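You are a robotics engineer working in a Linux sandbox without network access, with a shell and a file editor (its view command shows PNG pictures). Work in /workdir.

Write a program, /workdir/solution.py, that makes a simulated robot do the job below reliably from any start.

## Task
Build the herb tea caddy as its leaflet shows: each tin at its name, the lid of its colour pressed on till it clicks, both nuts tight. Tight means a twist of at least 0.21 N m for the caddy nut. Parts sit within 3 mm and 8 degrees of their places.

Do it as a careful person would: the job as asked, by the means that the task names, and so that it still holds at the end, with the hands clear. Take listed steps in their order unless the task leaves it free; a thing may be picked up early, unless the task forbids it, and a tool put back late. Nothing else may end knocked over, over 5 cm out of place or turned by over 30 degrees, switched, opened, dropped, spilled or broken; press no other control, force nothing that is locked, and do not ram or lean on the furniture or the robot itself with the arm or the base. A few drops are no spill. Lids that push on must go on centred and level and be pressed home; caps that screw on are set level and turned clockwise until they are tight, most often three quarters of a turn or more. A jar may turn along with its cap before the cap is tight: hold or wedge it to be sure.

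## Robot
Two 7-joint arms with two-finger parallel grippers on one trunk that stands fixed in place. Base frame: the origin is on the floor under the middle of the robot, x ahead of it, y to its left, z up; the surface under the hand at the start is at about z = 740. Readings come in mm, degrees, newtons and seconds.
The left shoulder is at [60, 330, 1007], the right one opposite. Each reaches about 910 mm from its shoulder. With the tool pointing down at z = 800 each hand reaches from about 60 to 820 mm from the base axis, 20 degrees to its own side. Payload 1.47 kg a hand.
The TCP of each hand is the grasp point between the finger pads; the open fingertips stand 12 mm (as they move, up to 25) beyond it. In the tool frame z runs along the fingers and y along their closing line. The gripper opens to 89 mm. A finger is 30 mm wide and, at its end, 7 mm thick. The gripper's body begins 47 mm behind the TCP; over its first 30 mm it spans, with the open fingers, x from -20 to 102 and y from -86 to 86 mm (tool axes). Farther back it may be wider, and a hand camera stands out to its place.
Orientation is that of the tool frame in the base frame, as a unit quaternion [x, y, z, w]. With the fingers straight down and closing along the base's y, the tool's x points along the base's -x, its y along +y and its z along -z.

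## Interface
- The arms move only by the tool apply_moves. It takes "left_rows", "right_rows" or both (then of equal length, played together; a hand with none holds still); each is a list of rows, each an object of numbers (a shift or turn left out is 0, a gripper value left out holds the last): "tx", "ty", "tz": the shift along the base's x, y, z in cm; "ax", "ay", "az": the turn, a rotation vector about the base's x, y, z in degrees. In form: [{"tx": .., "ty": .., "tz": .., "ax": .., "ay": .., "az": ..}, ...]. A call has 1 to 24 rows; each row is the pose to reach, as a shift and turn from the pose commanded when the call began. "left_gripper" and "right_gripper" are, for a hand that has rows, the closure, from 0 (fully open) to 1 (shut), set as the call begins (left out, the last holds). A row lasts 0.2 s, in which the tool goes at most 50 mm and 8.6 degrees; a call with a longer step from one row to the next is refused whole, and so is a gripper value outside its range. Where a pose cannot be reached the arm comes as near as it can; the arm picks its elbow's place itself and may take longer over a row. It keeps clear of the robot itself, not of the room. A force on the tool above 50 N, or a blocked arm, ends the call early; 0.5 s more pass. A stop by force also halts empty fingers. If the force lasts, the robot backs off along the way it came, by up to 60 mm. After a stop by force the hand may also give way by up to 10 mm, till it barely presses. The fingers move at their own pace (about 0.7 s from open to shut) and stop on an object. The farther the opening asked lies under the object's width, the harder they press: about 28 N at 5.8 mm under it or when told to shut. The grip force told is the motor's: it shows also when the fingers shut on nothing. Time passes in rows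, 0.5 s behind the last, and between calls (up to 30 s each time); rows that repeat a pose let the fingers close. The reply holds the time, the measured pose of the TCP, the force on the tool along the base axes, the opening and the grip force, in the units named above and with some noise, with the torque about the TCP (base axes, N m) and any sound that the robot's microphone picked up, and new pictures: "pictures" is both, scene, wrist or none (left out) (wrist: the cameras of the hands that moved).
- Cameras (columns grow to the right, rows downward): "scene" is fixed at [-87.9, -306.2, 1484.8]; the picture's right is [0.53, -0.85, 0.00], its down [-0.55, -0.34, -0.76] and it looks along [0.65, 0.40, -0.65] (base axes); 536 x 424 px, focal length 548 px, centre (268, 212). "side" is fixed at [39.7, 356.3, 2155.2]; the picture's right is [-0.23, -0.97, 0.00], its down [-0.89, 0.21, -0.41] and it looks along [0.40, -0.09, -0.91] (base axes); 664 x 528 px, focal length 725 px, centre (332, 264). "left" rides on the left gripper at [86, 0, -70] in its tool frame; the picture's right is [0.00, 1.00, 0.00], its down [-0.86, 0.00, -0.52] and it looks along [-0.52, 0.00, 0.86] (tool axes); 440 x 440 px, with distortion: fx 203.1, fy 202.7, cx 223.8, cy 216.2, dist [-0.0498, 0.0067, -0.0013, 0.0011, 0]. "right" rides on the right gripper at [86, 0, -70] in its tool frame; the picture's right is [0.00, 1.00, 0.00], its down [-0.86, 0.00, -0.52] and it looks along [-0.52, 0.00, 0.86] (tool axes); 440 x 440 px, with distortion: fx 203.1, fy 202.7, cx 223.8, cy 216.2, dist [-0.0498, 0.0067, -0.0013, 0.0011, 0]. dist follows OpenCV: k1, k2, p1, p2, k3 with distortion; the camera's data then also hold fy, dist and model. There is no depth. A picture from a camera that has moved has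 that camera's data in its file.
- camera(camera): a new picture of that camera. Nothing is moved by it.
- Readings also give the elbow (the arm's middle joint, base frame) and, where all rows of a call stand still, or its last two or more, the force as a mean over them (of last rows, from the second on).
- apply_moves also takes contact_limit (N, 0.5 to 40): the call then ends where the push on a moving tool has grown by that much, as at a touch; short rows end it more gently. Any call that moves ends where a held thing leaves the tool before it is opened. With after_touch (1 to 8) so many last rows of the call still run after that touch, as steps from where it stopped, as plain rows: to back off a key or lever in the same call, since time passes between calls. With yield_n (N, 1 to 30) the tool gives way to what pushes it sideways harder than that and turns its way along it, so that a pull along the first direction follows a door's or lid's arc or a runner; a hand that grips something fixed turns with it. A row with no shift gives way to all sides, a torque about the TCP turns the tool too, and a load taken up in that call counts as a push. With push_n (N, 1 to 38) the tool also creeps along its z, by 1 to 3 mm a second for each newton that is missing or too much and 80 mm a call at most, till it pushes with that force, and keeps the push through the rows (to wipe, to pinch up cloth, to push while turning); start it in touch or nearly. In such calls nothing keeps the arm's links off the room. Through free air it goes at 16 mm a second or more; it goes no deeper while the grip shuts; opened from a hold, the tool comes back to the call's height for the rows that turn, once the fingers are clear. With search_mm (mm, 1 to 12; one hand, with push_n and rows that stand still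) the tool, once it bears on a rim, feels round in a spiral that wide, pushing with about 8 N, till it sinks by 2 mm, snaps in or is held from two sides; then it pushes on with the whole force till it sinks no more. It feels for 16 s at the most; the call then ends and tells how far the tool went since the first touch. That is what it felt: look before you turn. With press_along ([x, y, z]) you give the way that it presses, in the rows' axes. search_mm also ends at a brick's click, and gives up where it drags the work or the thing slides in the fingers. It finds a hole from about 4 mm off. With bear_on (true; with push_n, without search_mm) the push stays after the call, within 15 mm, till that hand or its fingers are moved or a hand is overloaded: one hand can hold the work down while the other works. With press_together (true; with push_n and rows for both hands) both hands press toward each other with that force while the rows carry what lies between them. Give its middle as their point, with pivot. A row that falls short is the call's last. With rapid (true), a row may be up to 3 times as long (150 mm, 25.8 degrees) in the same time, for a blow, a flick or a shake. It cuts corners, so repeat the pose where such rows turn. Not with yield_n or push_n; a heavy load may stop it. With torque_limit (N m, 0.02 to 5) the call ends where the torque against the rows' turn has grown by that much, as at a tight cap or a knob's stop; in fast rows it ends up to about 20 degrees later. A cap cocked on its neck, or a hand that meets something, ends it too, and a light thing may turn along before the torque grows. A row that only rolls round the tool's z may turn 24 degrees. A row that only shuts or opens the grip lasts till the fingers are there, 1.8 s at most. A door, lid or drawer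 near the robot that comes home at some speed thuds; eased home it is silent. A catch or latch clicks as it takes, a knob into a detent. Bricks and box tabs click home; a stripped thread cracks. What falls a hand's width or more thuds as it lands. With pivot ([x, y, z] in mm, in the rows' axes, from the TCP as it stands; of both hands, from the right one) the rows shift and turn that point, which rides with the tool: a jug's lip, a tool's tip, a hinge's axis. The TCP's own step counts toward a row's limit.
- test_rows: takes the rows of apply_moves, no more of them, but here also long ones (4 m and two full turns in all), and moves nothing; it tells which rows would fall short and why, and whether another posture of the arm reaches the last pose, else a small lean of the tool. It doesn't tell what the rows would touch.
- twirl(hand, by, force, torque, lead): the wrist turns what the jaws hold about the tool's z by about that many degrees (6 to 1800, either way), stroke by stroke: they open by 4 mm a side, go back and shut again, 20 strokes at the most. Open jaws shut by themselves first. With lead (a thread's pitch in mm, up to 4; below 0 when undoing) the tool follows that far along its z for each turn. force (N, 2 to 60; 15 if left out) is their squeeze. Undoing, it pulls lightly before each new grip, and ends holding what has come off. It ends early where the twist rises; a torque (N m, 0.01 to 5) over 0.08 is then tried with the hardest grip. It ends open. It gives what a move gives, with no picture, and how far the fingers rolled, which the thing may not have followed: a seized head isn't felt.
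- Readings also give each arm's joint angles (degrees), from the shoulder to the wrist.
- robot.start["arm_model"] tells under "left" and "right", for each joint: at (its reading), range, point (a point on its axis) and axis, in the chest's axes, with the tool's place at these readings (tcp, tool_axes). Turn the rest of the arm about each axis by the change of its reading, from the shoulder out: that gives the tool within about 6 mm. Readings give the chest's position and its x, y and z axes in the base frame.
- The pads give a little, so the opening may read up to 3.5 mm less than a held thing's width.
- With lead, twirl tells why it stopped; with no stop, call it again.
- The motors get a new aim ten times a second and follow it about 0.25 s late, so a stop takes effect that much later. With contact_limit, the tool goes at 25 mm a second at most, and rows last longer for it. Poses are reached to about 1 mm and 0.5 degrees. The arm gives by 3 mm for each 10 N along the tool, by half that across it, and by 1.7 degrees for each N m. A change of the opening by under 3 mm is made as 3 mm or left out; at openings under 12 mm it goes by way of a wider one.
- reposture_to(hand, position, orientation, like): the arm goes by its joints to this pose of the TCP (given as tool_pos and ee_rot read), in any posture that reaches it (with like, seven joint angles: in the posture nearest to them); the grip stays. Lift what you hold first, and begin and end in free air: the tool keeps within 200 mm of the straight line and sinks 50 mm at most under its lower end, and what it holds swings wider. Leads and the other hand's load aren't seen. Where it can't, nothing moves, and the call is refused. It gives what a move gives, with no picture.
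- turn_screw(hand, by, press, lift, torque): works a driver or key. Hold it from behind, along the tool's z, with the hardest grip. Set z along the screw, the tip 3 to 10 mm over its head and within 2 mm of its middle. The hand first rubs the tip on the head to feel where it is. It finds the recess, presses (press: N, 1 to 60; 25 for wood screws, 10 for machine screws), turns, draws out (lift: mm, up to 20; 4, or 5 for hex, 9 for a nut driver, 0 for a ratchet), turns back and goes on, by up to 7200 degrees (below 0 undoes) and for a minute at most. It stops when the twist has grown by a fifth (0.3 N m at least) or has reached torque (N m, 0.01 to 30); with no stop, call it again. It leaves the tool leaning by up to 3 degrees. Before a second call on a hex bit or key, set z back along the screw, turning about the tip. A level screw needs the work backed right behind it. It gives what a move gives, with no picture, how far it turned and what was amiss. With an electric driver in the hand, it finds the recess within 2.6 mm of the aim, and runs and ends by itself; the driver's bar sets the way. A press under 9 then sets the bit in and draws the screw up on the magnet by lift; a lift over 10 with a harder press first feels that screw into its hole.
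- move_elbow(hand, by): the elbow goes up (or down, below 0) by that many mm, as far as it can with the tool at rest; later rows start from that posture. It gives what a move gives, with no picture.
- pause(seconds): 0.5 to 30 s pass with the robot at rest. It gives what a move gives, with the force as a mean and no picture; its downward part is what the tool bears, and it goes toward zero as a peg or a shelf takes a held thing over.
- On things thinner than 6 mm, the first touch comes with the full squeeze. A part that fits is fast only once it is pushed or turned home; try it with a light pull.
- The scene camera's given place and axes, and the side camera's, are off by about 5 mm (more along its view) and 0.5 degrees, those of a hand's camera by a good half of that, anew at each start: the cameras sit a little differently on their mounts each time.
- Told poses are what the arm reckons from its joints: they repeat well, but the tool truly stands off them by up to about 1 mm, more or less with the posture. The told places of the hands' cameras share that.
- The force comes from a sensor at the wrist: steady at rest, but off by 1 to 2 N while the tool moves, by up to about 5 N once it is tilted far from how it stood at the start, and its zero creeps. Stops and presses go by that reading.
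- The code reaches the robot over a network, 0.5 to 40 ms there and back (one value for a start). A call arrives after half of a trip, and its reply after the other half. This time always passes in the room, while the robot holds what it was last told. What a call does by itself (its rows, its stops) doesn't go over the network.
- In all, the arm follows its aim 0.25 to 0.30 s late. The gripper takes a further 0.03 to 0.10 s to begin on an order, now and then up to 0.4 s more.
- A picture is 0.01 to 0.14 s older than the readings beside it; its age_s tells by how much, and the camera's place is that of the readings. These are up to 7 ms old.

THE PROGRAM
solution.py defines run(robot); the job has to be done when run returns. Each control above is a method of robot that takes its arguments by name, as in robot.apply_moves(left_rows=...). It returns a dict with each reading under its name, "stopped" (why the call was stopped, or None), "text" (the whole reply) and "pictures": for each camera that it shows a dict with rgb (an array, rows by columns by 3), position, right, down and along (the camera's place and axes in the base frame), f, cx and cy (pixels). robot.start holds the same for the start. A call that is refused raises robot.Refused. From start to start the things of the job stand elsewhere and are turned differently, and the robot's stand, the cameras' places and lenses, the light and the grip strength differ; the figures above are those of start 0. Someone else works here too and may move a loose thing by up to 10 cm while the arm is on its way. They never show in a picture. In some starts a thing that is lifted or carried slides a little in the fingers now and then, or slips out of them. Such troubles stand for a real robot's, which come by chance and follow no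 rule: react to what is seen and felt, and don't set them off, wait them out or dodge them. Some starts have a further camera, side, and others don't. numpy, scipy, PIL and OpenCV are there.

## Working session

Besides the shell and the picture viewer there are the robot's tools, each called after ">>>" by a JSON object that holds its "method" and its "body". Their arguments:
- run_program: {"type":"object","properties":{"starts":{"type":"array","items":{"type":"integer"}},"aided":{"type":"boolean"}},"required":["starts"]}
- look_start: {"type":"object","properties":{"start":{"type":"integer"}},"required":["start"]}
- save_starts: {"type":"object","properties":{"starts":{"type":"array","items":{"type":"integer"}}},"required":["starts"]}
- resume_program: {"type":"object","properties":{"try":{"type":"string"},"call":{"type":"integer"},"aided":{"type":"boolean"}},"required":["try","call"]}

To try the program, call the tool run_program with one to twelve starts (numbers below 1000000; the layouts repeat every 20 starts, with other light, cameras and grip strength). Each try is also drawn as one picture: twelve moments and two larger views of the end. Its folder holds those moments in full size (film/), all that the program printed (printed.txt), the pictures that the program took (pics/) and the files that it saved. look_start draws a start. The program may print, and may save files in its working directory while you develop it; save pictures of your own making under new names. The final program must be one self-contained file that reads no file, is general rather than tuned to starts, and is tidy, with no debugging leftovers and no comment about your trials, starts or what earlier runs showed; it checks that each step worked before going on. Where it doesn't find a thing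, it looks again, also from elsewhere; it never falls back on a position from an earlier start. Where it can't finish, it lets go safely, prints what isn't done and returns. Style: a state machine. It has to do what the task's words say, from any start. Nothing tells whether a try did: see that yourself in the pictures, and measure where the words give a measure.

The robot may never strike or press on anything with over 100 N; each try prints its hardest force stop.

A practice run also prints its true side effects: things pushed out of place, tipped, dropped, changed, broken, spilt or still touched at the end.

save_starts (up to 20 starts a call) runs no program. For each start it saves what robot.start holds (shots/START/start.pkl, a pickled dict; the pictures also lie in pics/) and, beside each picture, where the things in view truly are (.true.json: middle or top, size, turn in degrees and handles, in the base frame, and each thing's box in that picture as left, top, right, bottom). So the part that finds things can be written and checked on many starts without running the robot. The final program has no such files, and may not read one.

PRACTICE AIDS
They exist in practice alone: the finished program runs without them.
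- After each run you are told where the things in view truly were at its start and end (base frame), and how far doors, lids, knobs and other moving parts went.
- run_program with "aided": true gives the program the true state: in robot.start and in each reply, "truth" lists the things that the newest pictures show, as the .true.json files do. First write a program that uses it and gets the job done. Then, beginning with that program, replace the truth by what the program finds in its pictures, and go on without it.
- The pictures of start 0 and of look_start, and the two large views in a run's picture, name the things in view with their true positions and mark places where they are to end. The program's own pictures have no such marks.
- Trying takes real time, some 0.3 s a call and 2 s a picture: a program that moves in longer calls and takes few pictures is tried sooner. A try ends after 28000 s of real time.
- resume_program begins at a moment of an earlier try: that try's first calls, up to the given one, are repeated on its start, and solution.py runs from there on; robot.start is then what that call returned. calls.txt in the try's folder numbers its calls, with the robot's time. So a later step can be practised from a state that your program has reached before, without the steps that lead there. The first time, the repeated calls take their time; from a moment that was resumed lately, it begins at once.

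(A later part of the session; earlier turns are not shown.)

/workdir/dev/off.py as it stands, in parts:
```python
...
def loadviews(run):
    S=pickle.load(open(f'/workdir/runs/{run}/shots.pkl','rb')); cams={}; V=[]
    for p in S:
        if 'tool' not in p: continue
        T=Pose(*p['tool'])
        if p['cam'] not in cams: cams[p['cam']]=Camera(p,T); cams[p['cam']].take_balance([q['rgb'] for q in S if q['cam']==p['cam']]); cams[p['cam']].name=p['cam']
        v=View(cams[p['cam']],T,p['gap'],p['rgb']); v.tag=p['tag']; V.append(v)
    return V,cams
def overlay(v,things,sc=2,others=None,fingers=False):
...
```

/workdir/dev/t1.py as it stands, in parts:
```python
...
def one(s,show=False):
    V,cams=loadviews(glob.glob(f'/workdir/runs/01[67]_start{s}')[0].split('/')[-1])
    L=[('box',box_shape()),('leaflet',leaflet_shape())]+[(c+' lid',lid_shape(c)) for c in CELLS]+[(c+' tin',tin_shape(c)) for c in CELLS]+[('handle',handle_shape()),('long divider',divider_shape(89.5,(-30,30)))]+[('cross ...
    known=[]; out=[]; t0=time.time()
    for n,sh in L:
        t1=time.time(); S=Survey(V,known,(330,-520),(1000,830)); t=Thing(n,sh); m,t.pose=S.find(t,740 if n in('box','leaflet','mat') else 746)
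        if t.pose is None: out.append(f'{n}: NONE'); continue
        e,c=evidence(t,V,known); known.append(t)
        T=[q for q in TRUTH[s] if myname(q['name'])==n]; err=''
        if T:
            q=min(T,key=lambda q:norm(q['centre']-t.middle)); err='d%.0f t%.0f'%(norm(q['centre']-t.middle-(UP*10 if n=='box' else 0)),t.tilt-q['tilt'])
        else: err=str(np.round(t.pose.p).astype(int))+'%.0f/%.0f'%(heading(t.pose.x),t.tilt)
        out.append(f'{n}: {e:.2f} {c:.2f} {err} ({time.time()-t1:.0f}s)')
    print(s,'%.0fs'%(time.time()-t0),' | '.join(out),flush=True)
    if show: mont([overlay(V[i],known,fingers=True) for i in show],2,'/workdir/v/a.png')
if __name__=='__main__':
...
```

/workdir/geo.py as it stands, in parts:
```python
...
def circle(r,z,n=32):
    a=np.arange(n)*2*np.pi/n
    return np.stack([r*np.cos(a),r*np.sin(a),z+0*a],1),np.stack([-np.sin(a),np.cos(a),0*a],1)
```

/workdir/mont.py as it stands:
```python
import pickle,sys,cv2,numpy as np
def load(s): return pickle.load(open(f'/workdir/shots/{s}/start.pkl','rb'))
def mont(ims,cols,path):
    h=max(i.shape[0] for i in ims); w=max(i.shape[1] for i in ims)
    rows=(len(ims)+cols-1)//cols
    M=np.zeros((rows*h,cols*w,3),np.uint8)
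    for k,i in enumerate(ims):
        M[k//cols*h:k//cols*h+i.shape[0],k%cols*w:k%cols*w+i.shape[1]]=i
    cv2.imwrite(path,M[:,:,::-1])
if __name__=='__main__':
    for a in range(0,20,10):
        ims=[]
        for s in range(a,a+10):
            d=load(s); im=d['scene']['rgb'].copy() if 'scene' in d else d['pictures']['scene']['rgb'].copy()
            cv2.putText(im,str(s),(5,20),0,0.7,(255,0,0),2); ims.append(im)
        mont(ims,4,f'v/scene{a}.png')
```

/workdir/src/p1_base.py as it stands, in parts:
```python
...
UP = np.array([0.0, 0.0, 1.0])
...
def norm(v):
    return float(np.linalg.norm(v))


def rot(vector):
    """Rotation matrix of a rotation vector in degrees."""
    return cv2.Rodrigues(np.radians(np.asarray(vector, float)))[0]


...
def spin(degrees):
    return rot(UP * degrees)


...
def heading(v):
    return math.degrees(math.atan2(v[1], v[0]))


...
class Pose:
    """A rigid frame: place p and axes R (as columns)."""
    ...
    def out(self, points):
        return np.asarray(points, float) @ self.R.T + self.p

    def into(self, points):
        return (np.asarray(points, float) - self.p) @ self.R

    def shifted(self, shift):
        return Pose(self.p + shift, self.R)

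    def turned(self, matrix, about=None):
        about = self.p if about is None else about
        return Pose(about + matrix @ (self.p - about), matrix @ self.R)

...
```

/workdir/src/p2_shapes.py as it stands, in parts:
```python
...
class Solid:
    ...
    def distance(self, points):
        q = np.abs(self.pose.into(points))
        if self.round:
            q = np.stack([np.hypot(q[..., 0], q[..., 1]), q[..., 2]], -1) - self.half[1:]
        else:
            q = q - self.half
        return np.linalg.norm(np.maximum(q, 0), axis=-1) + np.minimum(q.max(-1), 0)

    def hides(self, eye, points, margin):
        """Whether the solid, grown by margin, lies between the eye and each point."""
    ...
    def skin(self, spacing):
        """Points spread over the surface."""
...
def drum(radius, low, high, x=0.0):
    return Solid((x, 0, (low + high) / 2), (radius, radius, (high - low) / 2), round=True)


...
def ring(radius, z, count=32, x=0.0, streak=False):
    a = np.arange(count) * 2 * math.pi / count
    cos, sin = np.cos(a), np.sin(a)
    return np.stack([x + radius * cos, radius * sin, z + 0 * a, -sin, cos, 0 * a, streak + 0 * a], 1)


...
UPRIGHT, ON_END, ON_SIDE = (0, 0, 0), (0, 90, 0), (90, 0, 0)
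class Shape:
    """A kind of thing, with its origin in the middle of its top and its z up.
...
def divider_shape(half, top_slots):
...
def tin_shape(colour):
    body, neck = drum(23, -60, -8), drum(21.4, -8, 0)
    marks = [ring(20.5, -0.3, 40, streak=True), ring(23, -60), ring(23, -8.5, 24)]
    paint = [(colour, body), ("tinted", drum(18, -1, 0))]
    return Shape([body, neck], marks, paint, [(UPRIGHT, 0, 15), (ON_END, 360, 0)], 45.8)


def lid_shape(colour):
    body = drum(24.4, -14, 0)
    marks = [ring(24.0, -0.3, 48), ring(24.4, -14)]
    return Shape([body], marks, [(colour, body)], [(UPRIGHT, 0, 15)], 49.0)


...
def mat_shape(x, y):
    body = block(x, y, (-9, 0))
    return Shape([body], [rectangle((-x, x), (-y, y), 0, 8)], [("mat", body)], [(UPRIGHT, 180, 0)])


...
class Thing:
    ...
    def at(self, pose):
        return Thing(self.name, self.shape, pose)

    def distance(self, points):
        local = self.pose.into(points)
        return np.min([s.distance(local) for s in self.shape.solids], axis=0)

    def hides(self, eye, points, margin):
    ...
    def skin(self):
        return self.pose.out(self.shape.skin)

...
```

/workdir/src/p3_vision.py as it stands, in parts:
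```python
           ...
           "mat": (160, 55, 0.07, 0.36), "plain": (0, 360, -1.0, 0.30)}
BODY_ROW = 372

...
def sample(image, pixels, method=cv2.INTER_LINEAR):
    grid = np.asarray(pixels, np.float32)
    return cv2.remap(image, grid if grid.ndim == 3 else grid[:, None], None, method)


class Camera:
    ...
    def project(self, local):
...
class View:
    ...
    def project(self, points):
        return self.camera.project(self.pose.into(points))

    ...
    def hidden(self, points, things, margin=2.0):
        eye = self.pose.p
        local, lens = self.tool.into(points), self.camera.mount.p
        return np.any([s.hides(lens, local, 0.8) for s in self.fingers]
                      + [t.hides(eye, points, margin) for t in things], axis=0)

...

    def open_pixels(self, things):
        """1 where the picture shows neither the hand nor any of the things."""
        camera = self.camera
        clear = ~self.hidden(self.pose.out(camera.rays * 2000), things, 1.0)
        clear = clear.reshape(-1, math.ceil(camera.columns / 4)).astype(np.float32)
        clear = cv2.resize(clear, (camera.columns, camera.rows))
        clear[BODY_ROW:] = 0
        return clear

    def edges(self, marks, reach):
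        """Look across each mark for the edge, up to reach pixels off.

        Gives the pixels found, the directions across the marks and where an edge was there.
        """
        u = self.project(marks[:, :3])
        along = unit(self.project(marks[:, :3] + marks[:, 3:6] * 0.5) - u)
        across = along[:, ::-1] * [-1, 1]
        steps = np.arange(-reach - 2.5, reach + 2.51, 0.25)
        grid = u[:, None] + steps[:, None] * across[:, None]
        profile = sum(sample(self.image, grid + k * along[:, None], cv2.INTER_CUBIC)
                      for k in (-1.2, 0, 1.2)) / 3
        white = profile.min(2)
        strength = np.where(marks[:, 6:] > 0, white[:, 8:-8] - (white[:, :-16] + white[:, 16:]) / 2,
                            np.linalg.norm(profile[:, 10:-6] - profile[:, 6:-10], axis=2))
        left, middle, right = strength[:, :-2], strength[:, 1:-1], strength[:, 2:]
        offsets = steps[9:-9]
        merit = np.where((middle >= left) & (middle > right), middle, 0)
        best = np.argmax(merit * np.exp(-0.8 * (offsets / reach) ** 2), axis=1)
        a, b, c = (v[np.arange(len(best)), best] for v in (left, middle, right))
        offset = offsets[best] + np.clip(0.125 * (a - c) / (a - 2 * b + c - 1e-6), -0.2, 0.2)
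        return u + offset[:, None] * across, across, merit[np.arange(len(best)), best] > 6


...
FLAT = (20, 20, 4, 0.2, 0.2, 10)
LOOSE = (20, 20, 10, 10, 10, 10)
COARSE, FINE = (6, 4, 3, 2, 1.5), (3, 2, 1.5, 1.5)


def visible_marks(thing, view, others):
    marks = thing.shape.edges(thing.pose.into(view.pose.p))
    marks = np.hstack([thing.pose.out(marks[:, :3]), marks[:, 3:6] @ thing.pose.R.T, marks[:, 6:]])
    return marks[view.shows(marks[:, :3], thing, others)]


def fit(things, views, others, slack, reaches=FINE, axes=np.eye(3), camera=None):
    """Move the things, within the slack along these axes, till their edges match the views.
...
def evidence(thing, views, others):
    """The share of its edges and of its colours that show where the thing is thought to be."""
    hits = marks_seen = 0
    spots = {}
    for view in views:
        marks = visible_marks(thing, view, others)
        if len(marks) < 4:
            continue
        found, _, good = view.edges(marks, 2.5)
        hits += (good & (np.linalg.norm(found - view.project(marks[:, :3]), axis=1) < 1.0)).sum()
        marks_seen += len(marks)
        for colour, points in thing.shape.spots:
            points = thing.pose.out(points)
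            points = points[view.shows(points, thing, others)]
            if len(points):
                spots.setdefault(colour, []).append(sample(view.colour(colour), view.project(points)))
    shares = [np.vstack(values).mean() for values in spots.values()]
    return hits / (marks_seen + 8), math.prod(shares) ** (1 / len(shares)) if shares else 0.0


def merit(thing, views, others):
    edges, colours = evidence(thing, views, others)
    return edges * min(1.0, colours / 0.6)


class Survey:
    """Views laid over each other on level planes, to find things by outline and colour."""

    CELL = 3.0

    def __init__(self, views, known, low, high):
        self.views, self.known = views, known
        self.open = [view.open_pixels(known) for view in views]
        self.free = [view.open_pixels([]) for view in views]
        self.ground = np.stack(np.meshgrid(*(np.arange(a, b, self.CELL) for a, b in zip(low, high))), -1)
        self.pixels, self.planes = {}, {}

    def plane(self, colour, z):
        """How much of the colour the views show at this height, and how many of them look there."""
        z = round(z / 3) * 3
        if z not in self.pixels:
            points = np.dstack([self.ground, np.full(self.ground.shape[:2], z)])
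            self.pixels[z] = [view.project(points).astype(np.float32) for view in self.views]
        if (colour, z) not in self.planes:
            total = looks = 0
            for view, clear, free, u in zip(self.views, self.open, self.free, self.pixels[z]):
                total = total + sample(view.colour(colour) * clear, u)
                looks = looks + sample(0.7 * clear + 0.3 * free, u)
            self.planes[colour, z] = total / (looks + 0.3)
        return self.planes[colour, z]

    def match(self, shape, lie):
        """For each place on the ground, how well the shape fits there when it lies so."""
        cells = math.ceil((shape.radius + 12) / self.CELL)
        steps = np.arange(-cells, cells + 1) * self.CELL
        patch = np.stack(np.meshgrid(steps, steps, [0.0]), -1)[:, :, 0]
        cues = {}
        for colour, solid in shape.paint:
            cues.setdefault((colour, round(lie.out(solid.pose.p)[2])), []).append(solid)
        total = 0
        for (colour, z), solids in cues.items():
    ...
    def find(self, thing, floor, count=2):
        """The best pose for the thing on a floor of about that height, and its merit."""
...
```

View /workdir/v/a.png

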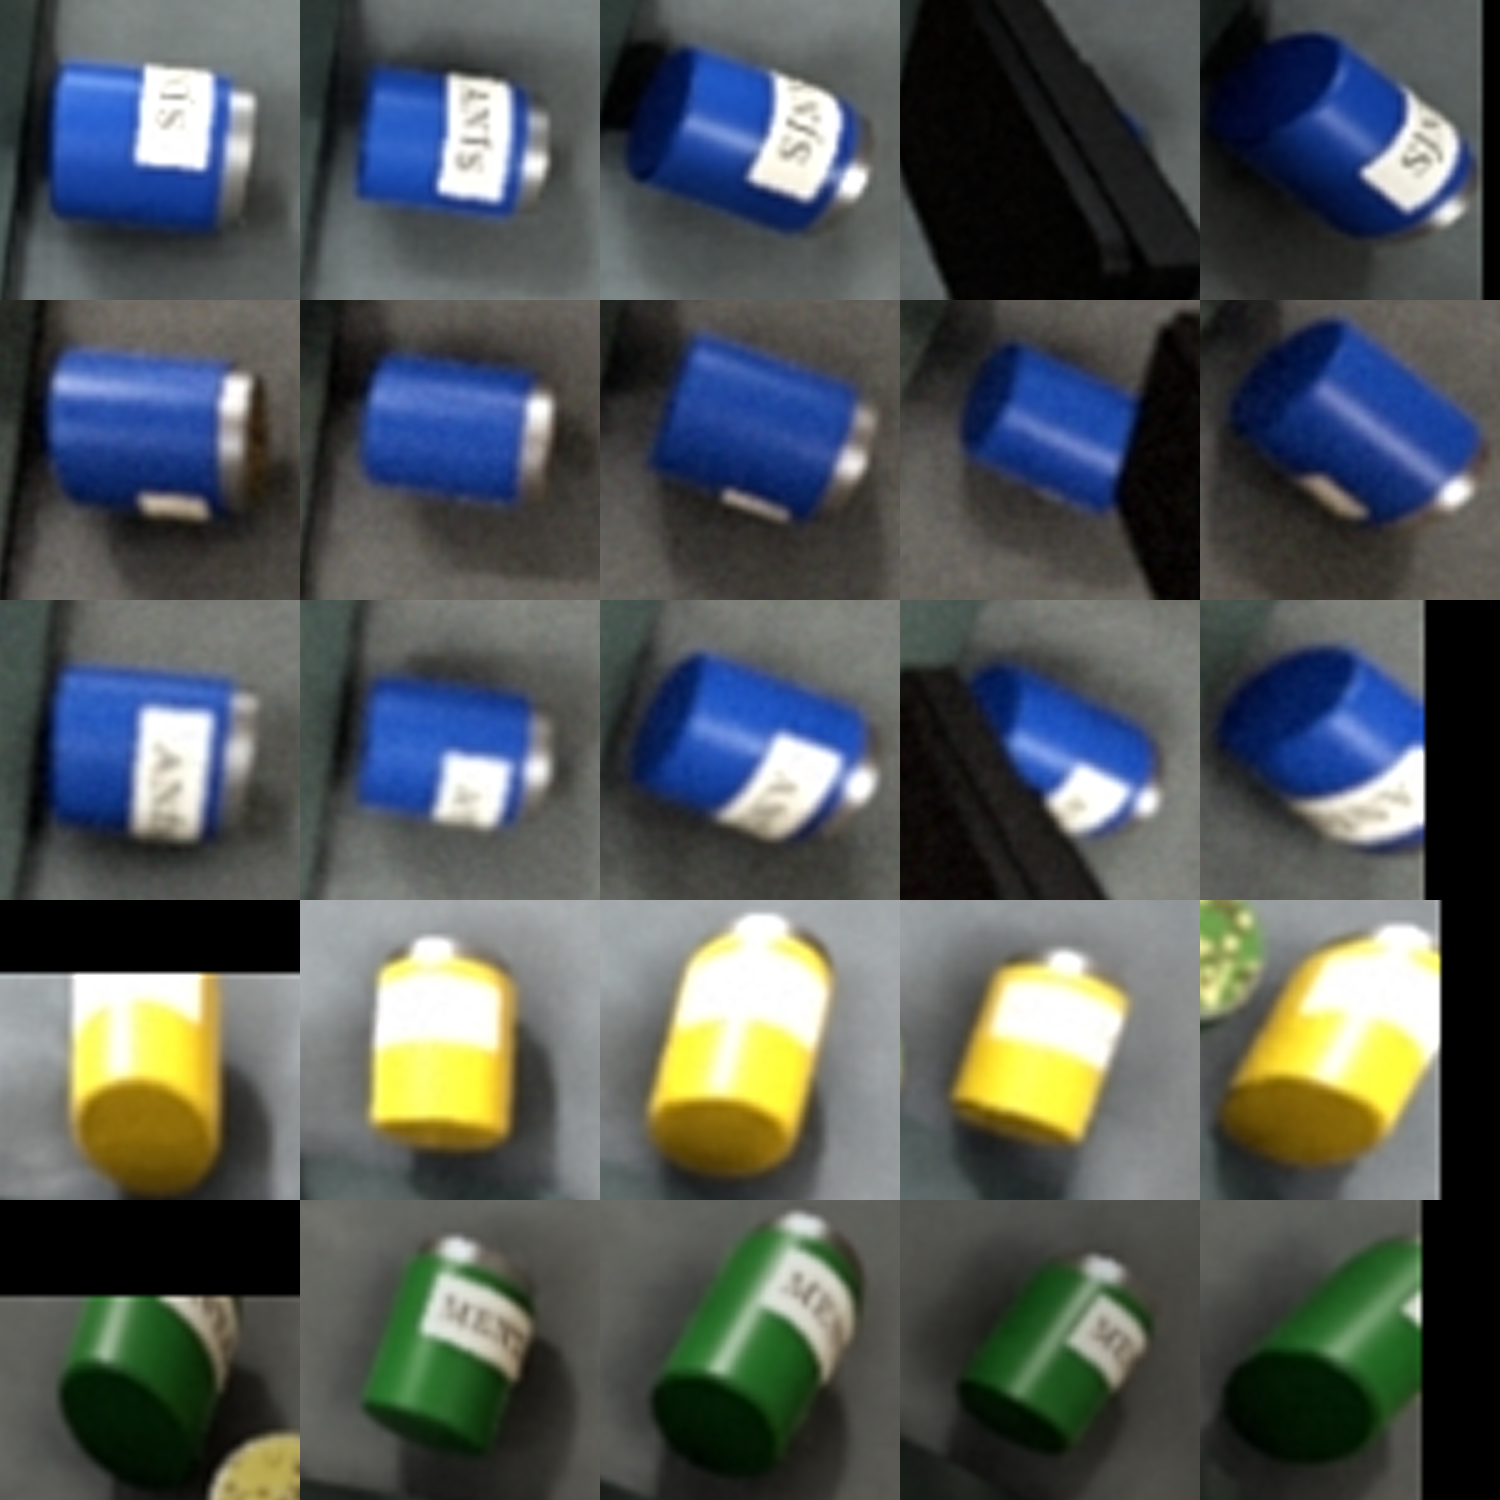

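```bash
cd /workdir && export OMP_NUM_THREADS=1 OPENBLAS_NUM_THREADS=1 && python - <<'E'
import re
s=open('src/p3_vision.py').read()
s=s.replace("BODY_ROW = 372","BODY_ROW = 342")
a=s.index('    def open_pixels'); b=s.index('    def edges(self, marks')
s=s[:a]+'''    def open_pixels(self, things):
        """1 where the picture shows neither the hand nor any of the things."""
        camera, far = self.camera, self.pose.out(self.camera.rays * 2000)
        if "hand" not in self.maps:
            self.maps["hand"] = self.hidden(far, [])
        for thing in things:
            if thing.pose not in self.maps:
                self.maps[thing.pose] = thing.hides(self.pose.p, far, 1.0)
        clear = ~np.any([self.maps[key] for key in ["hand"] + [t.pose for t in things]], axis=0)
        clear = clear.reshape(-1, math.ceil(camera.columns / 4)).astype(np.float32)
        clear = cv2.resize(clear, (camera.columns, camera.rows))
        clear[BODY_ROW:] = 0
        return clear

'''+s[b:]
a=s.index('def merit(')
s=s[:a]+'''def merit(thing, views, others):
    edges, colours = evidence(thing, views, others)
    return edges * colours


class Search:
    """Views laid over each other on level planes, to find a thing by its outline and colours."""

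    def __init__(self, thing, views, others, low, high):
        self.thing, self.shape, self.views, self.others = thing, thing.shape, views, others
        self.cell = max(3.0, self.shape.radius / 40)
        self.open = [view.open_pixels(others) for view in views]
        self.ground = np.stack(np.meshgrid(*(np.arange(a, b, self.cell) for a, b in zip(low, high))), -1)
        self.planes = {}

    def plane(self, colour, z):
        """How much of the colour the views show at this height, as a mean over those that see it."""
        if (colour, z) not in self.planes:
            points = np.dstack([self.ground, np.full(self.ground.shape[:2], z)]).astype(np.float32)
            total = looks = 0
            for view, clear in zip(self.views, self.open):
                u = view.project(points)
                total = total + sample(view.colour(colour) * clear, u)
                looks = looks + sample(0.7 * clear + 0.3 * view.open_pixels([]), u)
            self.planes[colour, z] = total / (looks + 0.3)
        return self.planes[colour, z]

    def match(self, lie):
        """For each place on the ground, how well the shape fits there when it lies so."""
        cells = math.ceil((self.shape.radius + 12) / self.cell)
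        steps = np.arange(-cells, cells + 1) * self.cell
        patch = np.stack(np.meshgrid(steps, steps, [0.0]), -1)[:, :, 0]
        cues, scores = {}, []
        for colour, solid in self.shape.paint:
            cues.setdefault((colour, round(lie.out(solid.pose.p)[2])), []).append(solid)
        for (colour, z), solids in cues.items():
            gap = np.min([s.distance(lie.into(patch + UP * z)) for s in solids], axis=0)
            inside, halo = gap < 0.3, (gap > self.cell) & (gap < self.cell + 8)
            if inside.sum() > 20:
                kernel = (inside / inside.sum() - halo / halo.sum()).astype(np.float32)
                scores.append(cv2.filter2D(self.plane(colour, z), -1, kernel, borderType=cv2.BORDER_CONSTANT))
        return np.mean(scores, axis=0)

    def guesses(self, rest, floor):
        """The likeliest poses of the shape in one of its ways to lie."""
        turn, period, _ = rest
        lift = floor - (self.shape.skin @ rot(turn).T)[:, 2].min()
        step = min(20.0, 200 * self.cell / self.shape.radius)
        lies = [Pose(UP * lift, spin(yaw) @ rot(turn))
                for yaw in np.linspace(0, period, max(1, round(period / step)), endpoint=False)]
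        scores = np.array([self.match(lie) for lie in lies])
        least = max(0.08, 0.6 * scores.max())
        for _ in range(3):
            k, row, column = np.unravel_index(np.argmax(scores), scores.shape)
            if scores[k, row, column] < least:
                return
            place = self.ground[row, column]
            yield lies[k].shifted([*place, 0])
            scores[:, np.linalg.norm(self.ground - place, axis=2) < 0.6 * self.shape.radius] = 0

    def best(self, floor):
        """The merit and the pose of the best fit on a floor of about that height."""
        best = (0.0, None)
        for rest in self.shape.rests:
            for pose in self.guesses(rest, floor):
                views = [v for v in self.views if len(visible_marks(self.thing.at(pose), v, self.others)) > 12]
                starts = [pose]
                if rest[2]:
                    starts += [pose.turned(rot(spin(a)[:, 0] * rest[2])) for a in range(0, 360, 90)]
                elif rest[0] == ON_END:
                    starts = [pose.turned(spin(a), self.thing.at(pose).middle) for a in range(0, 360, 45)]
                for start in starts:
                    trial = self.thing.at(start)
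                    fit([trial], views, self.others, LOOSE if self.shape.width else FLAT, COARSE)
                    best = max(best, (merit(trial, views, self.others), trial.pose), key=lambda b: b[0])
            if best[0] > SURE and self.thing.at(best[1]).tilt < 30:
                break
        return best
'''
s=s.replace('COARSE, FINE = (6, 4, 3, 2, 1.5), (3, 2, 1.5, 1.5)','COARSE, FINE = (6, 4, 3, 2, 1.5), (3, 2, 1.5, 1.5)\nSURE = 0.45')
s=s.replace('''        for colour, points in thing.shape.spots:''','''        for colour, points in thing.shape.spots:''')
open('src/p3_vision.py','w').write(s)
s=open('src/p2_shapes.py').read()
s=s.replace('''    paint = [(colour, body), ("tinted", drum(18, -1, 0))]
    return Shape([body, neck], marks, paint, [(UPRIGHT, 0, 15), (ON_END, 360, 0)], 45.8)''','''    paint = [(colour, body), ("tinted", drum(18, -1, 0))]
    shape = Shape([body, neck], marks, paint, [(UPRIGHT, 0, 15), (ON_END, 360, 0)], 45.8)
    lower = drum(23, -60, -36).skin(6)
    shape.spots = [(colour, lower[lower[:, 2] < -37]), shape.spots[1], ("plain", ring(21.5, -4)[:, :3])]
    return shape''')
open('src/p2_shapes.py','w').write(s)
s=open('dev/t1.py').read()
s=s.replace("S=Survey(V,known,(330,-520),(1000,830)); t=Thing(n,sh); m,t.pose=S.find(t,740 if n in('box','leaflet','mat') else 746)","t=Thing(n,sh); m,t.pose=Search(t,V,known,(330,-520),(1000,830)).best(740 if n in('box','leaflet','mat') else 746)")
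s=s.replace("err='d%.0f t%.0f'%(norm(q['centre']-t.middle-(UP*10 if n=='box' else 0)),t.tilt-q['tilt'])","err='d%.0f t%.0f'%(norm(q['centre']-t.middle-(UP*10 if n=='box' else 0)),t.tilt-q['tilt'])+(' H%.0f'%heading(t.pose.z) if t.tilt>40 else '')")
s=s.replace("out.append(f'{n}: {e:.2f} {c:.2f} {err} ({time.time()-t1:.0f}s)')","out.append(f'{n}: {e*100:.0f} {c*100:.0f} {err}'+(f' ({time.time()-t1:.0f}s)' if time.time()-t1>4 else ''))")
s=s.replace("    if show:","    pickle.dump([(t.name,t.pose.p,t.pose.R) for t in known],open(f'/workdir/dev/found{s}.pkl','wb'))\n    if show:")
open('dev/t1.py','w').write(s)
E
(python dev/t1.py 19 18 6 5 8 1 > v/o1.txt 2>&1 &  python dev/t1.py 2 3 9 10 13 16 > v/o2.txt 2>&1; wait); cat v/o1.txt v/o2.txt
```

```text
19 44s box: 61 37 d2 t0 | leaflet: 56 65 [817 181 741]-2/0 | pink lid: 63 94 d2 t6 | green lid: 67 88 d3 t3 | yellow lid: 81 89 d2 t-1 | orange lid: 66 89 [545 -17 761]0/2 | purple lid: 64 89 d3 t5 | blue lid: 74 95 d4 t2 | pink tin: 65 71 d3 t1 | green tin: 67 74 d3 t-0 | yellow tin: 65 38 d4 t1 (7s) | orange tin: 55 69 d901 t92 H-48 | purple tin: 61 63 d4 t1 (8s) | blue tin: 57 44 d15 t0 H-89 (6s) | handle: 68 67 d7 t0 | long divider: 69 90 d8 t1 | cross divider: 83 92 d5 t3 | cross divider: 56 86 d6 t2 | nut: 85 86 [470 521 756]0/4 | nut: 74 78 [466 419 757]0/7 | mat: 62 64 [586 506 744]-1/0 | mat: 63 59 [587 -98 748]0/0
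18 45s box: 65 44 d5 t1 | leaflet: 66 67 [816 280 742]11/0 | pink lid: 69 98 d8 t3 | green lid: 71 87 d8 t1 | yellow lid: 74 96 d8 t-3 | orange lid: 71 93 [548  82 756]10/1 | purple lid: 75 93 d9 t1 | blue lid: 73 97 d8 t1 | pink tin: 70 77 d8 t1 | green tin: 66 75 d9 t-0 | yellow tin: 61 43 d8 t1 (9s) | orange tin: 67 59 d8 t0 | purple tin: 65 66 d8 t1 (7s) | blue tin: 58 62 d9 t-2 H-89 (5s) | handle: 69 68 d6 t1 | long divider: 75 95 d13 t1 | cross divider: 78 94 d6 t1 | cross divider: 54 89 d7 t6 | nut: 78 87 [446 536 759]0/12 | nut: 82 70 [476 606 761]0/10 | mat: 80 54 [588 614 749]0/1 | mat: 38 51 [590   1 746]0/1
6 51s box: 55 27 d4 t0 | leaflet: 75 61 [814 193 754]0/0 | pink lid: 67 88 d10 t2 | green lid: 67 85 d10 t1 | yellow lid: 77 91 d1 t7 | orange lid: 69 85 [594 -19 773]-1/2 | purple lid: 68 91 d10 t2 | blue lid: 78 92 d2 t3 | pink tin: 69 65 d1 t1 (8s) | green tin: 61 59 d1 t1 (5s) | yellow tin: 63 39 d2 t2 (5s) | orange tin: 63 51 d3 t1 | purple tin: 63 61 d2 t0 (7s) | blue tin: 47 48 d12 t-8 H-93 (4s) | handle: 86 60 d10 t0 | long divider: 86 93 d10 t0 | cross divider: 67 92 d5 t12 | cross divider: 65 90 d4 t11 | nut: 80 86 [549 484 772]0/3 | nut: 60 80 [528 414 763]171/105 | mat: 73 55 [635 510 759]-0/0 | mat: 62 48 [ 633 -101  750]0/0
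5 46s box: 70 29 d1 t0 | leaflet: 80 64 [795 252 740]3/0 | pink lid: 67 82 d3 t3 | green lid: 69 91 d3 t3 | yellow lid: 79 92 d5 t-1 | orange lid: 73 81 [531  10 763]0/2 | purple lid: 74 95 d2 t2 | blue lid: 80 96 d4 t3 | pink tin: 67 71 d2 t1 | green tin: 67 63 d3 t1 (7s) | yellow tin: 47 44 d15 t2 H7 (7s) | orange tin: 45 63 d879 t92 H-50 | purple tin: 64 66 d3 t1 (8s) | blue tin: 60 76 d4 t1 | handle: 74 64 d4 t1 | long divider: 72 91 d5 t1 | cross divider: 82 90 d3 t2 | cross divider: 60 89 d5 t1 | nut: 81 86 [431 508 760]0/8 | nut: 77 88 [484 468 761]-0/5 | mat: 77 58 [578 508 746]-0/0 | mat: 62 60 [586 -98 749]0/0
8 49s box: 77 45 d3 t0 | leaflet: 75 65 [793 170 745]-2/0 | pink lid: 63 94 d2 t6 | green lid: 75 93 d2 t2 | yellow lid: 76 92 d2 t-3 | orange lid: 60 92 [544 -68 763]-0/1 | purple lid: 74 92 d1 t1 | blue lid: 77 92 d2 t0 | pink tin: 53 73 d5 t2 (7s) | green tin: 70 72 d2 t-2 H-9 (6s) | yellow tin: 63 43 d3 t0 (6s) | orange tin: 53 61 d1 t1 | purple tin: 61 61 d1 t1 (6s) | blue tin: 62 68 d2 t0 (5s) | handle: 70 66 d4 t-0 | long divider: 78 92 d4 t0 | cross divider: 67 85 d4 t0 | cross divider: 47 82 d4 t4 | nut: 79 76 [469 366 761]0/4 | nut: 78 76 [495 421 761]0/6 | mat: 76 59 [586 461 746]0/0 | mat: 53 58 [ 587 -148  749]-0/0
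1 50s box: 60 25 d2 t0 | leaflet: 80 60 [769 244 748]1/0 | pink lid: 60 95 d1 t0 | green lid: 61 81 d2 t6 | yellow lid: 77 91 d1 t-1 | orange lid: 67 90 [542 -19 763]-0/2 | purple lid: 65 93 d1 t1 | blue lid: 77 93 d1 t0 | pink tin: 67 67 d1 t0 (7s) | green tin: 69 64 d2 t1 (8s) | yellow tin: 63 42 d1 t1 (7s) | orange tin: 42 56 d593 t89 H-88 | purple tin: 58 66 d2 t1 (7s) | blue tin: 60 76 d0 t1 | handle: 80 72 d5 t1 | long divider: 86 94 d7 t1 | cross divider: 58 92 d3 t8 | cross divider: 73 93 d6 t3 | nut: 78 79 [493 471 769]-0/5 | nut: 61 71 [609 619 766]-0/5 | mat: 75 58 [578 510 753]2/1 | mat: 58 62 [584 -99 749]0/0
2 33s box: 65 37 d4 t0 (4s) | leaflet: 79 63 [848 154 748]-4/0 | pink lid: 62 86 d2 t9 | green lid: 77 90 d2 t1 | yellow lid: 82 90 d5 t-10 | orange lid: 63 89 [ 595 -118  765]-2/11 | purple lid: 77 91 d3 t1 | blue lid: 80 92 d3 t-2 | pink tin: 63 71 d3 t0 | green tin: 68 76 d4 t-0 | yellow tin: 62 44 d4 t2 (5s) | orange tin: 39 64 d396 t88 H45 | purple tin: 66 71 d3 t1 | blue tin: 65 76 d4 t1 | handle: 84 57 d7 t0 | long divider: 77 94 d7 t1 | cross divider: 76 93 d6 t1 | cross divider: 67 97 d92 t5 | nut: 79 76 [481 432 768]0/7 | nut: 65 63 [494 353 769]1/12 | mat: 72 58 [633 407 755]0/1 | mat: 59 49 [ 636 -197  750]-0/1
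3 50s box: 66 29 d3 t0 | leaflet: 57 58 [806 210 743]-2/0 | pink lid: 71 95 d4 t5 | green lid: 76 81 d4 t1 | yellow lid: 81 90 d4 t-2 | orange lid: 66 85 [550  -3 763]-0/3 | purple lid: 73 90 d4 t2 | blue lid: 75 89 d4 t1 | pink tin: 54 79 d2 t2 (8s) | green tin: 62 77 d2 t1 | yellow tin: 64 55 d2 t3 (7s) | orange tin: 50 91 d894 t86 H-2 | purple tin: 55 62 d3 t1 (8s) | blue tin: 56 74 d3 t1 (7s) | handle: 79 61 d3 t0 | long divider: 81 90 d3 t1 | cross divider: 80 92 d3 t0 | cross divider: 84 87 d3 t1 | nut: 77 85 [449 505 765]0/11 | nut: 74 80 [453 416 764]0/13 | mat: 81 64 [571 509 749]-1/0 | mat: 59 66 [582 -96 749]-0/0
9 45s box: 70 36 d5 t0 | leaflet: 87 64 [846  60 740]5/0 | pink lid: 66 96 d6 t10 | green lid: 78 92 d6 t4 | yellow lid: 76 86 d6 t3 | orange lid: 62 91 [ 588 -125  765]0/10 | purple lid: 77 89 d7 t2 | blue lid: 80 84 d7 t1 | pink tin: 64 72 d6 t1 | green tin: 62 61 d7 t1 (6s) | yellow tin: 66 38 d7 t1 (6s) | orange tin: 31 66 d412 t90 H45 | purple tin: 65 60 d7 t0 (7s) | blue tin: 60 73 d7 t1 (8s) | handle: 78 61 d5 t0 | long divider: 64 87 d11 t3 | cross divider: 86 89 d4 t1 | cross divider: 88 89 d5 t2 | nut: 76 79 [526 311 768]-0/3 | nut: 81 65 [482 428 766]0/7 | mat: 80 54 [628 409 752]0/0 | mat: 61 50 [ 633 -204  748]2/0
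10 60s box: 65 37 d9 t1 | leaflet: 75 68 [849 219 745]-0/0 | pink lid: 61 91 d2 t2 | green lid: 61 84 d2 t1 | yellow lid: 77 88 d2 t3 | orange lid: 63 84 [592  31 761]0/2 | purple lid: 63 85 d2 t3 | blue lid: 76 91 d2 t1 | pink tin: 62 65 d2 t1 (7s) | green tin: 53 61 d2 t0 (8s) | yellow tin: 59 43 d3 t1 (7s) | orange tin: 55 47 d3 t1 (8s) | purple tin: 55 61 d2 t0 (8s) | blue tin: 57 68 d3 t0 (7s) | handle: 79 62 d9 t0 | long divider: 72 91 d13 t0 | cross divider: 87 91 d9 t2 | cross divider: 60 88 d94 t8 | nut: 83 81 [542 511 757]0/4 | nut: 85 75 [536 567 757]0/5 | mat: 71 63 [649 571 746]1/1 | mat: 66 50 [631 -51 749]-0/1
13 47s box: 84 40 d2 t0 | leaflet: 74 66 [821 106 744]1/0 | pink lid: 76 99 d3 t2 | green lid: 73 88 d3 t3 | yellow lid: 76 94 d4 t2 | orange lid: 77 94 [592 -15 762]-0/1 | purple lid: 76 94 d3 t1 | blue lid: 73 88 d4 t1 | pink tin: 71 77 d3 t0 | green tin: 59 74 d3 t1 (7s) | yellow tin: 60 43 d3 t2 (6s) | orange tin: 49 92 d876 t87 H-1 | purple tin: 61 60 d3 t1 (8s) | blue tin: 61 73 d4 t1 (7s) | handle: 88 58 d2 t1 | long divider: 87 89 d1 t0 | cross divider: 89 84 d2 t1 | cross divider: 66 75 d5 t5 | nut: 77 84 [506 471 762]0/4 | nut: 78 81 [514 423 763]5/6 | mat: 81 56 [629 521 748]2/0 | mat: 63 48 [631 -96 749]-0/1
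16 43s box: 56 30 d4 t0 | leaflet: 67 65 [843 260 740]7/0 | pink lid: 69 95 d4 t3 | green lid: 70 91 d4 t3 | yellow lid: 76 87 d4 t6 | orange lid: 71 90 [592 -18 767]-0/3 | purple lid: 71 93 d4 t2 | blue lid: 77 92 d2 t2 | pink tin: 66 66 d3 t1 (7s) | green tin: 69 71 d2 t0 | yellow tin: 67 39 d4 t2 (6s) | orange tin: 26 67 d867 t86 H-43 | purple tin: 61 62 d3 t1 (8s) | blue tin: 61 76 d3 t1 | handle: 72 85 d9 t0 | long divider: 65 90 d6 t2 | cross divider: 90 92 d10 t2 | cross divider: 65 89 d5 t7 | nut: 69 76 [520 417 755]0/6 | nut: 63 82 [519 488 760]-1/13 | mat: 75 64 [636 513 742]1/0 | mat: 52 63 [633 -99 754]0/0
```

```bash
cd /workdir && export OMP_NUM_THREADS=1 OPENBLAS_NUM_THREADS=1 && cat >> dev/off.py <<'E'
def shape_of(n):
    k=n.split()
    if k[-1]=='lid': return lid_shape(k[0])
    if k[-1]=='tin': return tin_shape(k[0])
    return dict(box=box_shape,leaflet=leaflet_shape,handle=handle_shape,nut=nut_shape,long=lambda:divider_shape(89.5,(-30,30)),cross=lambda:divider_shape(59.5,()),mat=lambda:mat_shape(160,139))[k[0]]()
def found(s): return [Thing(n,shape_of(n),Pose(p,R)) for n,p,R in pickle.load(open(f'/workdir/dev/found{s}.pkl','rb'))]
def survey(s): return loadviews(glob.glob(f'/workdir/runs/01[67]_start{s}')[0].split('/')[-1])
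def crop(v,things,p,size=300,sc=4,others=None):
    u=v.project(np.array([p],float))[0]; M=np.array([[sc,0,size/2-sc*u[0]],[0,sc,size/2-sc*u[1]]])
    im=cv2.warpAffine(v.rgb,M,(size,size),flags=cv2.INTER_CUBIC)
    for t in things:
        m=visible_marks(t,v,[o for o in (things if others is None else others) if o is not t])
        for w in v.project(m[:,:3])@M[:,:2].T+M[:,2]: cv2.circle(im,(int(w[0]*16),int(w[1]*16)),16,(255,0,0),-1,cv2.LINE_AA,4)
    return im
E
cat > dev/t2.py <<'E'
exec(open('/workdir/dev/off.py').read())
ims=[]
for s in (2,10,1,6):
    V,c=survey(s); K=found(s)[:-2]; ims.append(overlay(V[0],K)[:700])
mont(ims,2,'v/a.png')
E
python dev/t2.py
```

```text
(no output)
```

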